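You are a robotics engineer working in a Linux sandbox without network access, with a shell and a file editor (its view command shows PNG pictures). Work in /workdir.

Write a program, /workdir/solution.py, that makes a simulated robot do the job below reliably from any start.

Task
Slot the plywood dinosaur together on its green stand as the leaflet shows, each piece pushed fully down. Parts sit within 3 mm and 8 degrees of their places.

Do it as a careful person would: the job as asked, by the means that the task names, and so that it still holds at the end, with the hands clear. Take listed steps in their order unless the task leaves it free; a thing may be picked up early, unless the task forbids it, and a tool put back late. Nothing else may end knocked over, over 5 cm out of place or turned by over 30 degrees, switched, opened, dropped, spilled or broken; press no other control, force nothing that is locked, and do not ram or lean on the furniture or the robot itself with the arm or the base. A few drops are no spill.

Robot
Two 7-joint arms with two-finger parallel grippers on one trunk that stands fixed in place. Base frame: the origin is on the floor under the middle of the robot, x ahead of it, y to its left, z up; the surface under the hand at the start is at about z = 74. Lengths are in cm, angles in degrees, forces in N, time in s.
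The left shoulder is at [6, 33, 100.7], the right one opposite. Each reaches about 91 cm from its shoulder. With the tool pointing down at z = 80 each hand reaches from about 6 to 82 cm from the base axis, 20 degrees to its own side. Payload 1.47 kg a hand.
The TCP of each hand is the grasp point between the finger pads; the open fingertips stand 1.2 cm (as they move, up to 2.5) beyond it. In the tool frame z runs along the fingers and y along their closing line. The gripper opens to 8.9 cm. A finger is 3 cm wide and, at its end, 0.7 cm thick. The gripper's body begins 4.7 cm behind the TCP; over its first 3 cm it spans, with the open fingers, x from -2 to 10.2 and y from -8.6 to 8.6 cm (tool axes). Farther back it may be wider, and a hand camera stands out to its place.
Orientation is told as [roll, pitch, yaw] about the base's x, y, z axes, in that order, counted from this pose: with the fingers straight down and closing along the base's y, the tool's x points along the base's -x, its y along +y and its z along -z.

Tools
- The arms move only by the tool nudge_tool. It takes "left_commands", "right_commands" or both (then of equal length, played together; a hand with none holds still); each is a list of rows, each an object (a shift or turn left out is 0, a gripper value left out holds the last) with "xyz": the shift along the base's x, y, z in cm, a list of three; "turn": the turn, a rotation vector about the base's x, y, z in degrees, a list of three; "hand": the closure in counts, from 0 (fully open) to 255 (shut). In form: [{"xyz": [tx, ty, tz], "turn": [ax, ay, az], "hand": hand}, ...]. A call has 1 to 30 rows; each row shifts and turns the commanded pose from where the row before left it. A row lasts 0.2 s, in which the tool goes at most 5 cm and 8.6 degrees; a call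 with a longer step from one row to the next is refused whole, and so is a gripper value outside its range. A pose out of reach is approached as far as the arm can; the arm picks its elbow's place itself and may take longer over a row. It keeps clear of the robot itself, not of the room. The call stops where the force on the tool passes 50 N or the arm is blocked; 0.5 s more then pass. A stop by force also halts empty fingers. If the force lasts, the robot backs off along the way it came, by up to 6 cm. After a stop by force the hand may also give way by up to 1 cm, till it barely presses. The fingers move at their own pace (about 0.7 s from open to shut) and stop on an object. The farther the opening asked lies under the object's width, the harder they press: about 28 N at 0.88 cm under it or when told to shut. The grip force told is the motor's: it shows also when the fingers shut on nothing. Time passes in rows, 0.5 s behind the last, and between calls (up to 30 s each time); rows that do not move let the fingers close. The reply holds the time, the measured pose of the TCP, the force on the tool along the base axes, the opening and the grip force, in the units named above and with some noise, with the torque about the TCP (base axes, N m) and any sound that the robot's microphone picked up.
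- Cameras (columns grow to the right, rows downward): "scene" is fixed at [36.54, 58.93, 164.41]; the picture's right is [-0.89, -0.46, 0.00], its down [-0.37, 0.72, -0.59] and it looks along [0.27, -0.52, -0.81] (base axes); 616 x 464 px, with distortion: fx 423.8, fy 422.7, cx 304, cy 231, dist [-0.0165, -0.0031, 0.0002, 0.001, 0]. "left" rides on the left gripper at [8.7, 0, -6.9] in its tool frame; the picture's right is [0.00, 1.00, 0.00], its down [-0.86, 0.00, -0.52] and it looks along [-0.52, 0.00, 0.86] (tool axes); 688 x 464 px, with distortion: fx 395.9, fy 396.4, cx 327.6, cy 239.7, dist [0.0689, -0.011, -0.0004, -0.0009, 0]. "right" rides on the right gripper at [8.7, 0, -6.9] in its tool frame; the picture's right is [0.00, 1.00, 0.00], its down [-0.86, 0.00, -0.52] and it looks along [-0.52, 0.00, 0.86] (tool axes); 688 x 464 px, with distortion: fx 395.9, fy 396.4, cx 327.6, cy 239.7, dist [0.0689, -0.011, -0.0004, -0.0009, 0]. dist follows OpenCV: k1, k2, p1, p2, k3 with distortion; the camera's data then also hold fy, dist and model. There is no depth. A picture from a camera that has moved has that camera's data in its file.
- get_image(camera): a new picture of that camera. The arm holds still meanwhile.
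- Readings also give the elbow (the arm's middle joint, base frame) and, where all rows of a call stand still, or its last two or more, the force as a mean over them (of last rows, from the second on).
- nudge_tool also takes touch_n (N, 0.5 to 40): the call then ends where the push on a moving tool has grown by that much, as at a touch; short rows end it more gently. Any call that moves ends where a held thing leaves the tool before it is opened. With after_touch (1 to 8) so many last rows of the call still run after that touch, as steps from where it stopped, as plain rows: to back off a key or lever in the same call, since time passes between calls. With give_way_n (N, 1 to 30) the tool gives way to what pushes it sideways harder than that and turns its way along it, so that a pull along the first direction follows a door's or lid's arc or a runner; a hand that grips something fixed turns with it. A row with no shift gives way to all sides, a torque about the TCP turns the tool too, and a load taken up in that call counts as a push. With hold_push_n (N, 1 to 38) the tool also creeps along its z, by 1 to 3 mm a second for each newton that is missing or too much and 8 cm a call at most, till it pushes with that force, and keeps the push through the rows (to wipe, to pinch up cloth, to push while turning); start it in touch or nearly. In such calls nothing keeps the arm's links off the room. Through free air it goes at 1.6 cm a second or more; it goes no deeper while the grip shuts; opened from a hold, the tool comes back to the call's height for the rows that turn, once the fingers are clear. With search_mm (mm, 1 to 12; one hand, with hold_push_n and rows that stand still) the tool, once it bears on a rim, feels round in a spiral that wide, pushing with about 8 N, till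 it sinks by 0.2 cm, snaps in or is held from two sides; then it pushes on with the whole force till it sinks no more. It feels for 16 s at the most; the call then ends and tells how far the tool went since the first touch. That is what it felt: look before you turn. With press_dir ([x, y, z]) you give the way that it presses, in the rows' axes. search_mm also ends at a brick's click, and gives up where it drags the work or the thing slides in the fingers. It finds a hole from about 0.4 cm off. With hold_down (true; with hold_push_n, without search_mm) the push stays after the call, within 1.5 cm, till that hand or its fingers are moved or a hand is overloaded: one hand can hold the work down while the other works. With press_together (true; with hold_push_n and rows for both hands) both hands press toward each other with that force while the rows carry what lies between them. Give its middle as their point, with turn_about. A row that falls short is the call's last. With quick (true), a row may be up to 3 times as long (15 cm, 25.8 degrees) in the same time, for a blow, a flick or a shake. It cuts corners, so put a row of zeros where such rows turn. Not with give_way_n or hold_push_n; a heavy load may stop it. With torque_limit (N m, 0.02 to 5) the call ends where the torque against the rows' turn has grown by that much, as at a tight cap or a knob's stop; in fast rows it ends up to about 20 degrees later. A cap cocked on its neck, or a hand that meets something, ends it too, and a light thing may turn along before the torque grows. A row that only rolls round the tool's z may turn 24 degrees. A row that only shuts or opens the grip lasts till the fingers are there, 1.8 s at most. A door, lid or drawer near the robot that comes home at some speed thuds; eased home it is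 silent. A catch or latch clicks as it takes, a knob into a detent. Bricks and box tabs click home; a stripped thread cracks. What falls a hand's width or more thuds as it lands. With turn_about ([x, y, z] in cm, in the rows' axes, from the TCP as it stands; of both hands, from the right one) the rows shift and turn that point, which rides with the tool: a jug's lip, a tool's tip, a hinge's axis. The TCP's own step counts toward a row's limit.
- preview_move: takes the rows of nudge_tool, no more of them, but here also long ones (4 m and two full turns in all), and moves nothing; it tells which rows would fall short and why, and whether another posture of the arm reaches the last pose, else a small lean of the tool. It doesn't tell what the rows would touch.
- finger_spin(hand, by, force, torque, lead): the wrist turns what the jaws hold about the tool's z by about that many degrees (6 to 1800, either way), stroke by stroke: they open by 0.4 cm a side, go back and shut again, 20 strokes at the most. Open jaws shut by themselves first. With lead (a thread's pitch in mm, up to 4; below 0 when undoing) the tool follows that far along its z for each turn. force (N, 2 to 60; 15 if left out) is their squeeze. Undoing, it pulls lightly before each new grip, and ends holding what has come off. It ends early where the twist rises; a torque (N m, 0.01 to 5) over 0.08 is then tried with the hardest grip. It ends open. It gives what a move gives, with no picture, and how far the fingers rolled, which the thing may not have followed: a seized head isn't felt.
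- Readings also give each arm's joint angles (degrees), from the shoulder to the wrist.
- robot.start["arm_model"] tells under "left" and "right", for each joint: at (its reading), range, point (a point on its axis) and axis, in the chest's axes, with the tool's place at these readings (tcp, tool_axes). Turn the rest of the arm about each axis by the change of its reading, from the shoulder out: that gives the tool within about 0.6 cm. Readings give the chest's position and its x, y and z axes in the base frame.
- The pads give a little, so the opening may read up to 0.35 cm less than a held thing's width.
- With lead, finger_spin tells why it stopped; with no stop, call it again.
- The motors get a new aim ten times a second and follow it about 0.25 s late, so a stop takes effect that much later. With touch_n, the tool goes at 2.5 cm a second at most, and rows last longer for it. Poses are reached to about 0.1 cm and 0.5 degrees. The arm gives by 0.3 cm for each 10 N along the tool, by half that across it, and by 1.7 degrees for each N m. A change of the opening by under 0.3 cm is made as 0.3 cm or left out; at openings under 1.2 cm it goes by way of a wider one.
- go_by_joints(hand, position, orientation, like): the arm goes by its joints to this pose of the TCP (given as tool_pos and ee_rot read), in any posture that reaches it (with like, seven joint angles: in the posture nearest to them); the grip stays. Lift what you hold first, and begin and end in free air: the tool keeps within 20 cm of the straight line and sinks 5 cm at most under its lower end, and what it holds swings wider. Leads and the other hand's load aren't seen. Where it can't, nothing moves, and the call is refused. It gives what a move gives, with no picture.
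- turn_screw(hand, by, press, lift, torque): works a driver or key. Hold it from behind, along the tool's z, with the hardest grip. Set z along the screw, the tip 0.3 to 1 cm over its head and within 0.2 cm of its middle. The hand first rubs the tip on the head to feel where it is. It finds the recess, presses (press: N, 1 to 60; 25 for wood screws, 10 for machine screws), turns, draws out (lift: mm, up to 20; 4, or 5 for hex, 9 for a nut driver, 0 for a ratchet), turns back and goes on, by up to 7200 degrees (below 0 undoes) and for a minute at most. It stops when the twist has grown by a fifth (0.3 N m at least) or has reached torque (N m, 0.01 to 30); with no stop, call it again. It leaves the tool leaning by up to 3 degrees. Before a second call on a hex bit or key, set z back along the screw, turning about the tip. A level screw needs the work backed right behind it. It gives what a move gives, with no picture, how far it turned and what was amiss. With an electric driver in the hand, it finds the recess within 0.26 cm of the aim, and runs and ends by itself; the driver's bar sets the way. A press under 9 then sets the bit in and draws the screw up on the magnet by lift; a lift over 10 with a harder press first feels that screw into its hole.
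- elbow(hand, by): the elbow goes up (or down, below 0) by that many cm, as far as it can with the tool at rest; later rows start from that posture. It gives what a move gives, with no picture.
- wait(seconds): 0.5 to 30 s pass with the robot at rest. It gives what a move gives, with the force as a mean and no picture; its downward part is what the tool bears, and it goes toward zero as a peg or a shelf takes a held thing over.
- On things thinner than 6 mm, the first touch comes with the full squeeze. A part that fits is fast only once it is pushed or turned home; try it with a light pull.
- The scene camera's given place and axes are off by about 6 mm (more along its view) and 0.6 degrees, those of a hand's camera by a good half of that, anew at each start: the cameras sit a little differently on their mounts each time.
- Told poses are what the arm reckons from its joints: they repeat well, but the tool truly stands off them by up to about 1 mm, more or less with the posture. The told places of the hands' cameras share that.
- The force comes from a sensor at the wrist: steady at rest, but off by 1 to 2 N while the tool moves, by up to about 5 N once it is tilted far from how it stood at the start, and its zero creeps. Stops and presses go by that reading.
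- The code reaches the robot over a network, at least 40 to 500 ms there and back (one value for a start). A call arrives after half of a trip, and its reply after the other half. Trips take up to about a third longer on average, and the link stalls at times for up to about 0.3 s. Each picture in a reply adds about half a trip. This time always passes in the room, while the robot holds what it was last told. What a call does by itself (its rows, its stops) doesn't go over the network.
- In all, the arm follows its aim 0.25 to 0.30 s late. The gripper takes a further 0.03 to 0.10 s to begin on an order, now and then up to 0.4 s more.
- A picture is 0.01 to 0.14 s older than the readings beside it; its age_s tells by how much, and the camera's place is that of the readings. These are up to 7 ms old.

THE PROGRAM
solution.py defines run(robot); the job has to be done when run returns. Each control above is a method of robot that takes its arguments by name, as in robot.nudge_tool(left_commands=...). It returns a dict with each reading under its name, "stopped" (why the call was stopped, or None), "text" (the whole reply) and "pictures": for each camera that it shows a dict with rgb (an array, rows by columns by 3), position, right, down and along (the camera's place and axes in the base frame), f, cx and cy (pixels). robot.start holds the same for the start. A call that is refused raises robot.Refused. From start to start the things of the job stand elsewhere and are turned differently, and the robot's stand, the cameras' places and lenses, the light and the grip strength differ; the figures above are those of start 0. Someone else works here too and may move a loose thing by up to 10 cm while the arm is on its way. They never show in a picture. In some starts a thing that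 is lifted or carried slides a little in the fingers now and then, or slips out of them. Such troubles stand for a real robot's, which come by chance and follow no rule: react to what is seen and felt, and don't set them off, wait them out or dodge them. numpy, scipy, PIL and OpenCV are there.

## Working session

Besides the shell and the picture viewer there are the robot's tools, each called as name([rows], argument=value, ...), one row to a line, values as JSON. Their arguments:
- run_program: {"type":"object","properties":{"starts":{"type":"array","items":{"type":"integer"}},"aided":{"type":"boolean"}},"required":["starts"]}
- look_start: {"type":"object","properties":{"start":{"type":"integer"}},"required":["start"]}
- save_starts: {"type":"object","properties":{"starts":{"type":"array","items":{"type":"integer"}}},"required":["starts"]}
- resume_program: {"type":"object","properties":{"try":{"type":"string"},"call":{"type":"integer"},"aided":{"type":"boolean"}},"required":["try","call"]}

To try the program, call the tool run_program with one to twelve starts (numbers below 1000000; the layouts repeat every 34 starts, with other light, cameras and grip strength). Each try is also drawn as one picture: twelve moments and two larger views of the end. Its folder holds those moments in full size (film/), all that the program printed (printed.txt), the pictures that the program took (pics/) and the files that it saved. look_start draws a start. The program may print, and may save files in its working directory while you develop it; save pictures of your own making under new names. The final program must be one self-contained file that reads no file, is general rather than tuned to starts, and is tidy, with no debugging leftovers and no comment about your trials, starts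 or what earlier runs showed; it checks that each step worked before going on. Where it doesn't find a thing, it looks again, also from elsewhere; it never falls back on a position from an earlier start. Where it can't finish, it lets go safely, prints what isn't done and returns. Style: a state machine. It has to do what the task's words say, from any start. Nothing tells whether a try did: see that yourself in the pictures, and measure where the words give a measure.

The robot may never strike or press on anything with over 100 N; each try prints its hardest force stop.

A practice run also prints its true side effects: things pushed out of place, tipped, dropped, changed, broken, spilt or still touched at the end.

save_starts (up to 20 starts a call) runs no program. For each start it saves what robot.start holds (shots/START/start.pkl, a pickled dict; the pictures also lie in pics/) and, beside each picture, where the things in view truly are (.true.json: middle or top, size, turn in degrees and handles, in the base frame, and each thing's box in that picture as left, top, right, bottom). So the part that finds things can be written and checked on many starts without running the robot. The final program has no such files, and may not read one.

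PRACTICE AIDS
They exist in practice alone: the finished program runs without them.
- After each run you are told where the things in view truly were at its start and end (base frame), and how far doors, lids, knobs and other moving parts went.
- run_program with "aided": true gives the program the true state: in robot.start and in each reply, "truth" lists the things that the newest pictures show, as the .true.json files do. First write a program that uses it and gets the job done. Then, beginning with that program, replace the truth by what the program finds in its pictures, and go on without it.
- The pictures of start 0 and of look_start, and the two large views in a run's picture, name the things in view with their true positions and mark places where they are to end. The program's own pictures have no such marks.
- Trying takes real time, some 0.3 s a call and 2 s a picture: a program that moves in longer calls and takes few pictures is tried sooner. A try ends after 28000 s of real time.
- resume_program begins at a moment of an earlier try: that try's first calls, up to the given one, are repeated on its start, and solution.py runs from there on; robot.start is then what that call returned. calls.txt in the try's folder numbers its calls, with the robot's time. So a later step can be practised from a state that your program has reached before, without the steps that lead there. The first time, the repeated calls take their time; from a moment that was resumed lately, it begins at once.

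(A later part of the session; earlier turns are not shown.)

View /workdir/view/a.png

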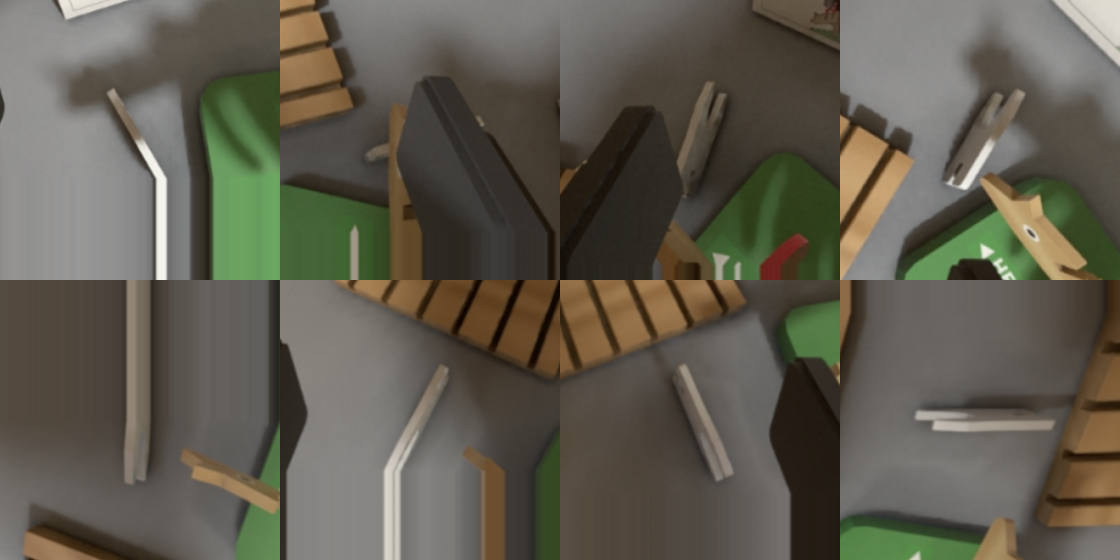

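```bash
cd /workdir && ls && cat build.sh && wc -l src/* && cat dev/hook.py && cat dev/sum.py
```

```text
build.sh
data
dev
keep
pics
runs
shots
solution.py
src
src_v1
src_v2
src_v3
src_v4
start0
view
#!/bin/bash
cd /workdir; cat src/*.py "$@" > solution.py
mkdir -p /tmp/smoke && cd /tmp/smoke && python3 - <<'P'
import runpy,pickle,ast,builtins,dis,types
g=runpy.run_path('/workdir/solution.py')
def walk(c):
    for i in dis.get_instructions(c):
        if i.opname in('LOAD_GLOBAL',) and i.argval not in g and not hasattr(builtins,i.argval) and i.argval not in('SPY','JOB','SHORT'): print('undefined',i.argval,c.co_name)
    for k in c.co_consts:
        if isinstance(k,types.CodeType): walk(k)
walk(compile(open('/workdir/solution.py').read(),'s','exec'))
class R:
    start=pickle.load(open('/workdir/shots/0/start.pkl','rb'))
    class Refused(Exception): pass
    def nudge_tool(s,**k): raise SystemExit('smoke ok')
g['run'](R())
P
    13 src/00_head.py
   216 src/10_geometry.py
   198 src/20_parts.py
   176 src/30_vision.py
   253 src/40_arm.py
   243 src/50_scene.py
   156 src/55_search.py
    74 src/58_grips.py
   250 src/60_plan.py
   471 src/70_job.py
  2050 total

# ======== dev hook
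import pickle, time, traceback
np.set_printoptions(precision=2,suppress=True,linewidth=200)
_log=open('log.txt','w')
import re
def LOG(*a): _log.write(re.sub(r'np.float64|array','',' '.join(map(str,a)))+chr(10)); _log.flush()
def chg(l):
    c=l.change*l.sigma; return np.r_[c[:3],np.degrees(c[3:])]
def six(T): return np.r_[T[:3,3],np.degrees(rot_vector(T[:3,:3]))]
class Spy:
    def __init__(s,r): s.r=r; s.start=r.start; s.Refused=r.Refused; s.n=0; s.t=0; s.truth={}; s.last=None
    def __getattr__(s,name):
        def f(**k):
            try: rep=getattr(s.r,name)(**k)
            except s.Refused as e: LOG('      # refused',name,str(e)[:200],np.round(k.get('position',0))); raise
            s.n+=1; s.t=rep.get('time_s',s.t); s.last=rep
            extra=[l for l in rep['text'].split('\n') if l and not l.startswith(('left_','right_','time_s','chest','every row','hardest press')) and 'joints allow' not in l and 'changed by as much' not in l]
            if extra and name!='get_image': LOG('      #',s.n,name,' | '.join(extra)[:400])
            for t in rep.get('truth') or []:
                key=(t['name'],tuple(t['size']),t['centre'][1]>20 if 'block' in t['name'] else 0); o=s.truth.get(key)
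                if o and any(w in t['name'] for w in('stand','block','batten')) and (math.dist(o['centre'],t['centre'])>.25 or abs(o['yaw']-t['yaw'])>1.5): LOG('   !!! MOVED',s.n,t['name'],o['centre'],o['yaw'],'->',t['centre'],t['yaw'])
                elif o and t.get('tilt',0)>8 and math.dist(o['centre'],t['centre'])>.25: LOG('   !!! TILTED',s.n,t)
                s.truth[key]=t
            return rep
        return f
def draw(shot,scale=1,gam=.7):
    v=shot[0]; im=np.clip(255*(v.rgb[:,:,::-1]/255)**gam,0,255).astype(np.uint8); im=cv2.resize(im,None,fx=scale,fy=scale,interpolation=cv2.INTER_CUBIC)
    for e in edges_in([shot],2):
        er,w=e.errors(1.)
        for q,k,o in zip(e.pixels,w,e.outline):
            cv2.circle(im,tuple(np.round(((q+.5)*scale-.5)*16).astype(int).tolist()),12,((0,255,0) if o else (255,255,0)) if k>.4 else ((0,0,255) if o else (255,0,255)),-1,cv2.LINE_AA,4)
    return im
def after(cls,name):
    def deco(g):
        old=getattr(cls,name)
        def new(*a,**k):
            r=old(*a,**k); g(r,*a,**k); return r
        new.__name__=name; setattr(cls,name,new)
    return deco
@after(Arm,'look')
def _(v,arm): v.name=f'{SPY.n:03d}_{arm.side}'
@after(Scene,'refit')
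def _(r,sc,views,base,held=None,**k):
    LOG('    refit',[v.name for v in views],base.name,round(r,2),chg(base.link),*[('cam',chg(v.chain[0])) for v in views[1:]])
    if held: LOG('      held',[round(sc.agreement([v],held),2) for v in views],chg(held.link))
    for v in views: cv2.imwrite(f'ov_{v.name}.jpg',draw(sc.shots([v],sc.group(base)+[held]*bool(held))[0],1.25),[cv2.IMWRITE_JPEG_QUALITY,80])
@after(Scene,'refit_piece')
def _(r,sc,views,p):
    LOG('    refit_piece',[v.name for v in views],[round(sc.agreement([v],p),2) for v in views],chg(p.link))
    for v in views: cv2.imwrite(f'ov_{v.name}.jpg',draw(sc.shots([v],[p])[0],1.25),[cv2.IMWRITE_JPEG_QUALITY,80])
@after(Scene,'find_base')
def _(r,sc,views,base): LOG('    find_base',base.name,r,np.array(base.place))
@after(Scene,'find_leaflet')
def _(r,sc,views):
    LOG('    find_leaflet',sc.leaflet.found or 'NOTE no leaflet',np.array(sc.leaflet.place),round(sc.agreement(views,sc.leaflet),2))
    cv2.imwrite(f'ov_leaflet.jpg',draw(sc.shots([views[4]],[sc.leaflet])[0],1.25))
@after(Scene,'find_stored')
def _(r,sc,views,p): LOG('    find_stored',p.name,p.holder and (p.holder.name,p.T[:3,3],round(sc.agreement(views,p),2)))
@after(Scene,'forget_missing')
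def _(r,sc,views,ps): LOG('    seen',np.array([sc.agreement(views,p) for p in ps if p.holder or p in r]),*(['NOTE missing']+[p.name for p in r] if r else []))
def truth_of(p):
    w,h=(p.shape.high-p.shape.low)[:2]
    return min((t for t in SPY.truth.values() if min(t['size'])<1),key=lambda t:abs(max(t['size'][:2])-w)+abs(t['size'][2]-h),default=dict(centre=[0,0,0],tilt=0))
@after(Scene,'note_found')
def _(r,sc,p,T): t=truth_of(p); LOG('    NOTE found',p.name,p.holder.name,p.middle.round(0),'tilt',t['tilt'],'err',round(math.dist(p.middle,t['centre']),1))
@after(Search,'on_table')
def _(r,se,near): LOG('    search',round(r[0],2),apply(r[1],se.piece.shape.middle),truth_of(se.piece)['centre'])
@after(Search,'in_hand')
def _(r,se,sg): LOG('    NOTE in_hand search',round(r[0],2),'vs',[round(se.scene.agreement([t.view],se.piece),2) for t in se.traces]); save(JOB,f'{SPY.n:04d}_inhand',[t.view.raw for t in se.traces])
@after(Scene,'find_in_hand')
def _(r,sc,views,p):
    e=math.dist(p.middle,truth_of(p)['centre']) if SPY.truth else 0
    if r>.6 or e>.4: LOG('    NOTE slid',p.name,round(r,1),'err',round(e,1))
@after(Job,'take_stock')
def _(r,j): LOG('    mounts',[six(a.mount_error.T) for a in j.arms],[np.array(b.place) for b in j.scene.bases])
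def gtxt(g): return f'w{g.width:.1f} at {apply(g.T,(0,0,2))[:2].round(1)} dir {g.T[:3,2].round(1)}'
def showplan(r,j):
    p=j.plan
    if r in(j.pick,j.carry): LOG('  PLAN',p.piece.name,p.arm.side,p.holder.name,'cost',round(p.cost,1),gtxt(p.grip))
after(Job,'choose')(showplan); after(Job,'choose_seat')(showplan)
@after(Arm,'grasp')
def _(r,a,w): LOG('    grasp',a.side,round(w,2),a.opening,SPY.last[a.side+'_wrist_force'],'lean',round(math.degrees(math.acos(min(1,-a.T[2,2])))))
@after(Job,'take')
def _(r,j,a,p,T,g):
    if STATE!='pick': LOG('    NOTE took',a.side[0],gtxt(g),'lean',round(math.degrees(math.acos(min(1,-a.T[2,2])))))
PICS=[]
@after(Arm,'look')
def _(v,a): v.raw=(a.side,SPY.last['pictures'][a.side],a.T,a.opening); PICS.append(v.raw); del PICS[:-4]
def save(j,tag,pics=()):
    S=j.scene; Hs=S.bases+[S.table,*j.arms]
    pics=[(s,dict(p,rgb=cv2.imencode('.png',np.asarray(p['rgb']))[1]),T,o) for s,p,T,o in pics]
    pickle.dump(dict(pics=pics,white={a.side:a.white for a in j.arms},me={a.side:a.mount_error.T for a in j.arms},bases=[b.place for b in S.bases],backdrop=S.backdrop if pics else {},
        leaflet=S.leaflet.found and S.leaflet.place,pieces={p.name:(Hs.index(p.holder),p.link.T) for p in S.pieces if p.holder},lost={p.name:p.last_seen for p in S.pieces if not p.holder},truth=list(SPY.truth.values()),piece=None,
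        arms=[(a.T,a.opening,a.holding) for a in j.arms],tried=j.tried),open(f'state_{tag}.pkl','wb'))
STATE=''
def _run(self):
    global STATE
    state=self.get_ready
    while state:
        t0=time.process_time(); STATE=state.__name__; LOG(f'[{SPY.n} {SPY.t:.0f}s]',STATE)
        if STATE=='drag': LOG('    NOTE drag')
        if STATE in('gather','hand_over'): save(self,f'{SPY.n:04d}_{STATE}')
        try: state=state()
        except (Trouble,SPY.Refused) as e:
            LOG('  TROUBLE',e); LOG('      arms',[(six(a.T),a.joints,a.opening) for a in self.arms])
            if STATE=='search': save(self,f'{SPY.n:04d}_lost',[v.raw for v in self.views]+PICS)
            state=self.recover(e)
        if time.process_time()-t0>15: LOG('    cpu',round(time.process_time()-t0,1))
Job.run=_run
def run(robot):
    global SPY,JOB
    SPY=Spy(robot); JOB=Job(SPY)
    try: JOB.run()
    except Exception: LOG(traceback.format_exc()[-1500:]); print('CRASH')
_ins=Job.insert
def insert(j):
    global SHORT
    SHORT=[]; p=j.plan
    try: return _ins(j)
    finally: LOG('    INSERT',p.piece.name,six(inverse(p.holder.link.T@p.seat)@p.piece.T),'shorts',np.array(SHORT),'NOTE'*bool(len(SHORT)>2 or SHORT and abs(SHORT[-1])>.25))
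Job.insert=insert
def at_seat(a,tag):
    p=JOB.plan; Sx=p.holder.link.T@p.seat
    LOG('      push',tag,six(inverse(Sx)@p.piece.T),'F',Sx[:3,:3].T@SPY.last[a.side+'_wrist_force'],'M',Sx[:3,:3].T@SPY.last[a.side+'_wrist_torque'])
@after(Arm,'rise')
def _(r,a,by,**k):
    if STATE=='insert' and by<0: SHORT.append(a.T[2,3]-JOB.aim()[2,3]); at_seat(a,k.get('touch_n'))
@after(Arm,'feel_down')
def _(r,a): SHORT.append(a.T[2,3]-JOB.aim()[2,3]); at_seat(a,'spiral')
@after(Arm,'settle')
def _(r,a,*k):
    if STATE=='insert': at_seat(a,'entry')
import sys,re,glob
for d in sorted(glob.glob(f'runs/{sys.argv[1]}*')):
    L=open(d+'/log.txt').read().split('\n'); print('==',d); cur=prev=''; seen=[]
    for l in L:
        nums=[float(x) for x in re.findall(r'-?\d+\.\d*',l)]
        if 'PLAN' in l: cur=' '.join(l.split()[1:5])
        if l.startswith('['): st=re.sub(r' \d+s\]','',l[1:])
        bad=any(k in l for k in('TROUBLE','MOVED','Error','Traceback','NOTE','print Not','print All'))
        if '#' in l: bad=not any(k in l for k in('touch','thud','preview_move'))
        if ' held' in l and len(nums)>=8: bad|=min(nums[:2])<.5
        if 'refit' in l: bad|=nums[0]<.55
        if 'INSERT' in l and bad: l='INSERT '+cur+l[l.index('shorts')+6:-5]
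        if 'seen [' in l: bad|=min(nums)<.5
        if 'PLAN' in l and 'stand' not in l: bad=True; l='park '+cur
        if 'find_stored' in l: bad|='None' in l or nums[-1]<.5
        if 'slipped' in l and 'DROP' in prev: bad=False
        if 'TILTED' not in l and '#' not in l: prev=l
        if any(k in l for k in('in_hand search','refused','refit_piece','left the tool','DROP')) or l.startswith('park') or ('slid' in l and nums[-1]<.3) or ('took' in l and 'hand_over' in st): bad=False
        key=re.sub(r'[-\d. ]+','',l)+cur
        if bad and seen.count(key)>=2: bad=False
        if bad: seen.append(key); print(' ',st,'|',re.sub(r'\s+',' ',l).replace('NOTE ','')[:200].strip())
    print('   end',st,cur)
```

```bash
cd /workdir && cat src/70_job.py
```

```text
# ---------------------------------------------------------------- the job

SURVEY_POINTS = ((60, -20), (45, -5), (42, 25), (60, 20), (80, 20), (60, 52))
MOST_SETBACKS, MOST_GRIPS = 8, 20


class Job:
    """The state machine. Each state does one step, checks it, and returns the next state."""

    def __init__(self, robot):
        self.robot = robot
        self.arms = left, right = Arm(robot, "left"), Arm(robot, "right")
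        left.other, right.other = right, left
        self.scene = Scene()
        self.plan = None
        self.views, self.tried = [], []
        self.fewest_unmounted = len(self.scene.pieces)
        self.setbacks = self.grips = self.jams = 0

    def run(self):
        state = self.get_ready
        while state:
            try:
                state = state()
            except (Trouble, self.robot.Refused) as trouble:
                state = self.recover(trouble)

    def recover(self, trouble):
        print(f"Setback: {trouble}.")
        self.setbacks += 1
        self.views = []
        for piece in self.scene.pieces:
            if piece.holder in self.arms and not piece.holder.holding:
                piece.lose()
        if self.setbacks <= MOST_SETBACKS:
            return self.withdraw
        return self.set_down if self.setbacks <= MOST_SETBACKS + 2 else self.report

    # States that find things

    def get_ready(self):
        for arm in self.arms:
            arm.rise(max(0.5, self.resting(arm)[2, 3] - arm.T[2, 3]))
            self.rest(arm)
        return self.survey

    def withdraw(self):
        for arm in self.arms:
            if not arm.holding and gap(arm.T, self.resting(arm))[0] > 2:
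                arm.set_opening(min(max(arm.opening + 0.4, RELEASE_OPENING), FULL_OPENING))
                arm.advance(-STANDOFF, step=1.5)
        return self.examine if self.load() else self.survey

    def survey(self):
        scene, self.views = self.scene, []
        for x, y in SURVEY_POINTS:
            self.views += self.look_at(np.array([x, y, TABLE_Z]), 50, [(180, 25), (None, 60)])
        for base in scene.bases:
            if not (base.found and scene.agreement(self.views, base) > 0.6 or scene.find_base(self.views, base) or base.found):
                raise Trouble(f"the {base.name} was not found")
        return self.take_stock

    def take_stock(self):
        """Looks closely at each base: for the cameras' mounts, the bases' places and the pieces on them."""
        scene = self.scene
        views = {base: self.look_around(apply(base.link.T, (0, 0, 4)))
                 for base in sorted(scene.bases, key=lambda base: -base.place[1])}
        wide, close = self.views, sum(views.values(), [])
        shots = scene.shots(wide, scene.bases) + [shot for base in views for shot in scene.shots(views[base], [base])]
        self.views = wide + close
        cameras = [arm.mount_error for arm in self.arms] + [view.chain[0] for view in self.views]
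        fit(shots, cameras + [base.link for base in scene.bases], (8, 5, 3))
        for base in scene.bases:
            scene.pin_down(views[base], base)
        fit(shots, cameras + [base.link for base in scene.bases], (5, 3))
        scene.find_leaflet(wide)
        for piece in sorted(scene.pieces, key=lambda piece: -piece.shape.radius):
            if not piece.link:
                scene.find_stored(close, piece)
        resting = scene.bodies(without=[self.load()])
        fit(scene.shots(self.views, resting), cameras + [body.link for body in resting], (3, 2))
        for arm in self.arms:
            arm.mount_error.reset(arm.mount_error.T, (0.08,) * 6)
        if not scene.backdrop:
            scene.note_backdrop(self.views)
        if not self.load():
            scene.forget_missing(self.views, scene.pieces)
        return self.choose

    def search(self):
        scene = self.scene
        piece = next(piece for piece in scene.pieces if not piece.holder)
        _, T = Search(scene, self.views, piece).on_table(piece.last_seen)
        point = apply(T, piece.shape.middle)
        views = sorted(self.views + self.look_around(point), key=lambda view: view.distance(point))
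        closer = Search(scene, views[:8], piece)
        score, T = best_of([closer.fitted(T, LOOSE), closer.on_table(point)])
        if score < FOUND:
            raise Trouble(f"the {piece.name} was not found")
        scene.note_found(piece, T)
        return self.choose

    def examine(self):
        """Lifts the held piece clear of what is below, and finds how it hangs in the fingers."""
        piece = self.load()
        arm = piece.holder
        for _ in range(3):
            planner, grip = self.planner_for(arm)
            self.follow(arm, planner.route(arm, arm.T, arm.T, grip) or [arm.T], step=2)
            views = [arm.look()]
            if arm.holds_faces() or self.scene.agreement(views, piece) < AGREES:
                self.post_watcher(arm.other, piece.middle, piece.T[:3, 2])
                views = self.look_with_both(arm)
            if self.scene.find_in_hand(views, piece) < 1.5:
                break
        return self.choose if self.views else self.survey

    # States that decide

    def choose(self):
        scene = self.scene
        if self.grips > MOST_GRIPS:
            return self.set_down
        if self.load():
            return self.choose_seat
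        if any(not piece.holder for piece in scene.pieces):
            return self.search
        if scene.loose():
            return self.gather
        if not scene.unmounted():
            return self.inspect
        piece, *later = scene.unmounted()
        for other in later * (piece is scene.backbone):
            planner = Planner(scene, self.arms, other)
            self.plan = planner.is_under_backbone(other.T, margin=0.8) and planner.relay(planner.top_holds(), other.T)
            if self.plan:
                return self.pick
        planner = Planner(scene, self.arms, piece)
        self.plan = planner.easiest(planner.top_holds(), piece.T)
        if not self.plan:
            raise Trouble(f"no hand can fetch the {piece.name}")
        return self.pick

    def choose_seat(self):
        """A held piece goes onto the dinosaur, or else into a groove or the other hand for a new grip."""
        piece = self.load()
        planner, grip = self.planner_for(piece.holder)
        holds = [(piece.holder, grip)]
        is_due = piece is self.scene.unmounted()[0] and self.jams < 3
        self.plan = planner.easiest(holds) if is_due else planner.relay(holds)
        return self.carry if self.plan else self.hand_over

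    # States that take hold of a piece

    def pick(self):
        _, piece, arm, grip, _, _ = self.plan
        self.rest(arm.other)
        self.travel(arm, piece.T @ grip.T)
        arm.set_opening(grip.opening)
        if self.scene.refit([arm.look()], piece.holder) < AGREES:
            raise Trouble(f"the {piece.name} is no longer where it was")
        target = upright(piece.T) @ grip.T
        self.come_down(arm, target)
        arm.settle(target, (0, 0, 0))
        self.take(arm, piece, upright(piece.T), grip)
        if not arm.rise(2, touch_n=10):
            raise Trouble(f"the {piece.name} sticks in its groove")
        return self.carry

    def gather(self):
        """Takes up a piece that lies loose."""
        piece = self.scene.loose()[0]
        found = self.reach_for(piece, Planner(self.scene, self.arms, piece).rescues(self.tried))
        if not found:
            return self.drag
        arm, grip, way_out = found
        lengthening = tip_length(grip.width) - tip_length(grip.opening)
        target = piece.T @ grip.T @ shift(z=lengthening)
        arm.settle(target @ shift(z=-STANDOFF), (0, 0, STANDOFF))
        arm.move(target @ shift(z=0.6 * (grip.width > PLY)), step=0.25, touch_n=3)
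        if (inverse(arm.T) @ target)[2, 3] > 0.4:
            raise Trouble(f"the fingers met something beside the {piece.name}")
        if lengthening > 0.3:
            arm.advance(0.15 - lengthening)
        self.take(arm, piece, piece.T, grip)
        if not arm.move(pose(way_out) @ arm.T, touch_n=8):
            arm.move(target, touch_n=3)
            arm.let_go(grip.opening)
            raise Trouble(f"the {piece.name} is caught")
        return self.examine

    def drag(self):
        """Slides a loose piece that no hand can take up to where one can."""
        piece = self.scene.loose()[0]
        found = self.reach_for(piece, Planner(self.scene, self.arms, piece).drags(self.tried))
        if not found:
            raise Trouble(f"no hand can get at the {piece.name}")
        arm, press, by = found
        self.grips += 1
        if arm.move(piece.T @ press.T, shift(z=-1.5) @ piece.T @ press.T, step=0.25, touch_n=3):
            raise Trouble(f"the fingers missed the {piece.name}")
        arm.rise(-0.2)
        arm.move(pose(by) @ arm.T, step=0.5, touch_n=10)
        arm.move(shift(z=1) @ arm.T, shift(z=1) @ arm.T @ shift(z=-STANDOFF), step=1)
        piece.attach(piece.holder, pose(by) @ piece.T, AT_REST)
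        piece.lose()
        return self.survey

    def hand_over(self):
        scene, piece = self.scene, self.load()
        giver, taker = piece.holder, piece.holder.other
        planner, held = self.planner_for(giver)
        grip = planner.second_grip(giver, taker)
        if not grip:
            raise Trouble(f"the {piece.name} offers no grip to the other hand")
        taker.set_opening(FULL_OPENING)
        for T in planner.meetings(giver, taker, grip)[:24:3]:
            self.rest(taker)
            if self.swing(giver, T @ held.T) and self.swing(taker, T @ grip.T @ shift(z=-12)):
                if taker.can_follow([T @ grip.T]):
                    break
        else:
            raise Trouble("the hands cannot meet")
        for standoff in (STANDOFF, 0):
            piece.attach(giver, piece.link.T, LOOSE)
            if scene.refit_piece(self.look_with_both(taker), piece) < AGREES:
                raise Trouble(f"the {piece.name} is not seen in the hand")
            taker.set_opening(grip.opening + 0.6)
            target = piece.T @ grip.T @ shift(z=-standoff)
            if not taker.move(target @ shift(z=1 - STANDOFF), target, touch_n=5):
                raise Trouble(f"the {taker.side} hand ran into the {piece.name}")
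            taker.settle(target, (0, 0, 0))
        self.take(taker, piece, piece.T, grip)
        giver.let_go(min(giver.opening + 1, FULL_OPENING))
        giver.advance(-2 * STANDOFF, step=1.5)
        self.rest(giver)
        return self.choose

    # States that put a piece in its seat

    def carry(self):
        _, _, arm, _, holder, _ = self.plan
        self.rest(arm.other)
        self.travel(arm, shift(z=self.stroke() + HOVER) @ self.aim())
        if self.scene.refit([arm.look()], holder) < AGREES:
            raise Trouble(f"the {holder.name} is no longer where it was")
        return self.align

    def align(self):
        _, piece, arm, _, holder, _ = self.plan
        self.come_down(arm, shift(z=self.stroke() + HOVER) @ self.aim())
        self.post_watcher(arm.other, apply(piece.T, (0, 1, 0)), piece.T[:3, 2])
        views = self.look_with_both(arm)
        self.scene.refit(views, holder)
        self.scene.find_in_hand(views, piece)
        if self.scene.refit(views, holder, held=piece) < AGREES:
            raise Trouble(f"the {holder.name} is no longer where it was")
        if self.scene.agreement(views, piece) < AGREES:
            raise Trouble(f"the {piece.name} is not seen in the hand")
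        return self.insert

    def insert(self):
        """Pushes the piece home. One that stops short may have slid in the fingers, so it is looked at again;
        if it then stops short once more, the hand feels for the slot."""
        _, piece, arm, _, _, _ = self.plan
        target = self.aim()
        entry = shift(z=self.stroke() + 0.5) @ target
        arm.move(entry, step=1)
        arm.settle(entry, apply(piece.link.T, (0, 1, 0)))

        def short():
            return arm.T[2, 3] - target[2, 3]

        arm.rise(-short() - 1, step=0.3, touch_n=5)
        if 0.25 < short() < self.stroke() - 0.5:
            arm.rise(-short() - 1, step=0.3, touch_n=11)
        for _ in range(2):
            if self.jams and short() > 0.25:
                arm.feel_down()
        if -0.6 < short() < 0.25:
            return self.release
        self.jams += 1
        arm.rise(self.stroke() + HOVER - short(), step=1)
        if self.jams % 3 == 0:
            raise Trouble(f"the {piece.name} does not go in")
        return self.align

    def release(self):
        _, piece, arm, _, holder, seat = self.plan
        scene = self.scene
        arm.let_go(RELEASE_OPENING)
        piece.attach(holder, seat, IN_PLACE if holder is scene.stand else IN_GROOVE)
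        arm.rise(piece.bite + 3, step=1)
        views = self.look_with_both(arm)
        scene.refit(views, holder)
        if scene.forget_missing(views, [piece]):
            raise Trouble(f"the {piece.name} is not seen in its seat")
        if len(scene.unmounted()) < self.fewest_unmounted:
            self.fewest_unmounted -= 1
            self.setbacks, self.grips, self.tried = 0, 0, []
        return self.choose

    # States that end the job

    def inspect(self):
        scene = self.scene
        views = self.look_around(apply(scene.stand.T, (0, 0, 10)))
        if scene.refit(views, scene.stand) < AGREES:
            raise Trouble("the stand is no longer where it was")
        if scene.forget_missing(views, scene.pieces):
            raise Trouble("not every piece is seen in its place")
        return self.set_down

    def set_down(self):
        """Lays what a hand still holds on the clearest spot between the bases, and takes both hands away."""
        piece = self.load()
        if piece:
            arm = piece.holder
            planner, grip = self.planner_for(arm)
            self.rest(arm.other)
            targets = (pose(spot, self.resting(arm)[:3, :3]) for spot in planner.clear_spots())
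            if self.setbacks <= MOST_SETBACKS + 1:
                self.travel(arm, next((T for T in targets if arm.reaches(T) and planner.route(arm, T, T, grip)), arm.T))
            arm.rise(TABLE_Z - arm.T[2, 3], touch_n=3)
            arm.let_go(min(arm.opening + 1.5, FULL_OPENING))
            piece.lose()
        for arm in self.arms:
            self.rest(arm)
        return self.report

    def report(self):
        undone = ", ".join(piece.name for piece in self.scene.unmounted())
        print(f"Not mounted: {undone}." if undone else "All pieces are mounted.")

    # Helpers

    def load(self):
        return next((piece for piece in self.scene.pieces if piece.holder in self.arms), None)

    def planner_for(self, arm):
        """A planner for the arm's ways, and the grip that it has on its load, if any."""
        load = self.load() if arm.holding else None
        return Planner(self.scene, self.arms, load), load and Grip(0, inverse(load.link.T))

    def aim(self):
        """The tool's pose at which the held piece is in its seat."""
        _, piece, _, _, holder, seat = self.plan
        return holder.link.T @ seat @ inverse(piece.link.T)

    def stroke(self):
        return self.scene.stroke(self.plan.piece, self.plan.holder)

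    def reach_for(self, piece, options):
        """Brings a hand before a loose piece, by the first option that the joints allow. Returns that option, if any."""
        for arm in self.arms:
            self.rest(arm)
        for arm, grip, way in itertools.islice(options, 30):
            if arm.has_posture_for(piece.T @ grip.T):
                self.tried.append(piece.T @ grip.T)
                self.travel(arm, piece.T @ grip.T @ shift(z=-STANDOFF))
                arm.set_opening(grip.opening)
                self.come_down(arm, piece.T @ grip.T @ shift(z=-STANDOFF))
                self.scene.refit_piece([arm.look()], piece)
                return arm, grip, way
        return None

    def take(self, arm, piece, T, grip):
        """Shuts the fingers on the piece, which is at the pose T."""
        self.grips += 1
        held = inverse(arm.T) @ T
        if not arm.grasp(grip.width):
            arm.set_opening(grip.opening)
            raise Trouble(f"the fingers missed the {piece.name}")
        piece.attach(arm, clamped(held) if grip.width == PLY else held, IN_HAND)
        self.jams = 0

    # Moving about

    @staticmethod
    def resting(arm):
        return shift(arm.shoulder[0] + 48, arm.shoulder[1] + 22 * arm.sign, TABLE_Z + 36) @ turn("z", 180) @ DOWN

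    @staticmethod
    def follow(arm, poses, **options):
        if max(gap(arm.T, poses[-1])) > 0.6 and not arm.move(*poses, **options):
            raise Trouble(f"the {arm.side} hand was stopped on its way")

    @staticmethod
    def come_down(arm, target):
        arm.move(shift(z=arm.T[2, 3] - target[2, 3]) @ target)
        if not arm.move(target, touch_n=6):
            raise Trouble(f"the {arm.side} hand met something on its way down")

    def travel(self, arm, target):
        """Goes over everything to a pose straight above the target: by a straight way where the joints allow it."""
        planner, grip = self.planner_for(arm)
        route = planner.route(arm, arm.T, target, grip)
        above = route or planner.route(arm, target, target, grip)
        if not above:
            raise Trouble(f"the {arm.side} hand does not reach its aim")
        if route and arm.joints[5] > 25:
            self.follow(arm, route[:1], step=2)
            if arm.can_follow(route):
                self.follow(arm, route)
        if (max(gap(arm.T, above[-1])) > 1.5 or arm.is_wound_up()) and not self.swing(arm, above[-1]):
            self.follow(arm, planner.route(arm, arm.T, target, grip) or [arm.T])
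            if math.dist(arm.T[:2, 3], target[:2, 3]) > 1.5 or gap(arm.T, target)[1] > 3:
                raise Trouble(f"the {arm.side} hand did not get to its aim")

    def swing(self, arm, target):
        """Goes to a target in free air by the joints, high over everything; False where it can't."""
        planner, grip = self.planner_for(arm)
        start, end = planner.aloft(arm, arm.T, grip), planner.aloft(arm, target, grip)
        self.follow(arm, planner.route(arm, arm.T, start, grip) or [start])
        straight = planner.aloft(arm, pointing_down(start), grip)
        if not (arm.move_by_joints(end) or gap(start, straight)[1] > 30 and arm.move_by_joints(straight)
                and arm.move_by_joints(end)):
            return False
        self.follow(arm, planner.route(arm, end, target, grip) or [target])
        return True

    def rest(self, arm):
        if math.dist(arm.T[:2, 3], self.resting(arm)[:2, 3]) > 2 and not self.swing(arm, self.resting(arm)):
            self.travel(arm, self.resting(arm))

    # Looking

    def look_at(self, point, distance, sights):
        """A free hand's view of the point from the first sight that it reaches, in a list that is else empty.
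        A sight is a heading (None: from the shoulder) and a tilt; each setback brings other headings."""
        arm = min(self.arms, key=lambda arm: (arm.holding, math.dist(arm.shoulder, point)))
        self.rest(arm.other)
        for heading, tilt in sights:
            heading = bearing(point - arm.shoulder) + 180 if heading is None else heading
            target = arm.sighting(point, distance, heading + (0, 15, -15)[self.setbacks % 3], tilt)
            if arm.reaches(target, spare=1) and self.swing(arm, target):
                arm.set_opening(FULL_OPENING)
                return [arm.look()]
        return []

    def look_around(self, point):
        arm = min(self.arms, key=lambda arm: (arm.holding, math.dist(arm.shoulder, point)))
        ahead = bearing(point - arm.shoulder) + 180
        sides = ([(90, 0), (ahead + 45, 60)], [(ahead, 30)], [(ahead, 0), (ahead, 60)], [(270, 0), (ahead - 45, 60)])
        return [view for sights in sides for view in self.look_at(point, 36, sights)]

    def post_watcher(self, watcher, point, normal):
        """Brings the free hand's camera to where it sees the face of the held piece."""
        ahead = bearing(point - watcher.shoulder)
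        options = []
        for swing, tilt, distance in itertools.product(range(-40, 41, 10), (65, 75), (30, 36, 42, 50, 60)):
            target = watcher.sighting(point, distance, ahead + swing + 180, tilt)
            askew = abs(wrap(2 * (ahead + swing - bearing(normal)))) / 2
            if watcher.reaches(target, spare=5) and watcher.room(target) > 18:
                options.append(((askew / 30) ** 2 + (swing / 40) ** 2 + distance / 10 - tilt / 20, target))
        watcher.set_opening(FULL_OPENING)
        for _, target in by_cost(options)[self.setbacks % 3 + self.jams % 3:16:2]:
            if gap(watcher.T, target)[0] < 3 or self.swing(watcher, target):
                break

    @staticmethod
    def look_with_both(arm):
        views = [arm.look(), arm.other.look()]
        views[0].blinds = views[1].blinds = views[0].blinds + views[1].blinds
        return views


def run(robot):
    Job(robot).run()
```

```bash
cd /workdir && cp -r src src_v5 && ./build.sh dev/hook.py && wc -l solution.py && df -h . | tail -1
```

```text
smoke ok
```

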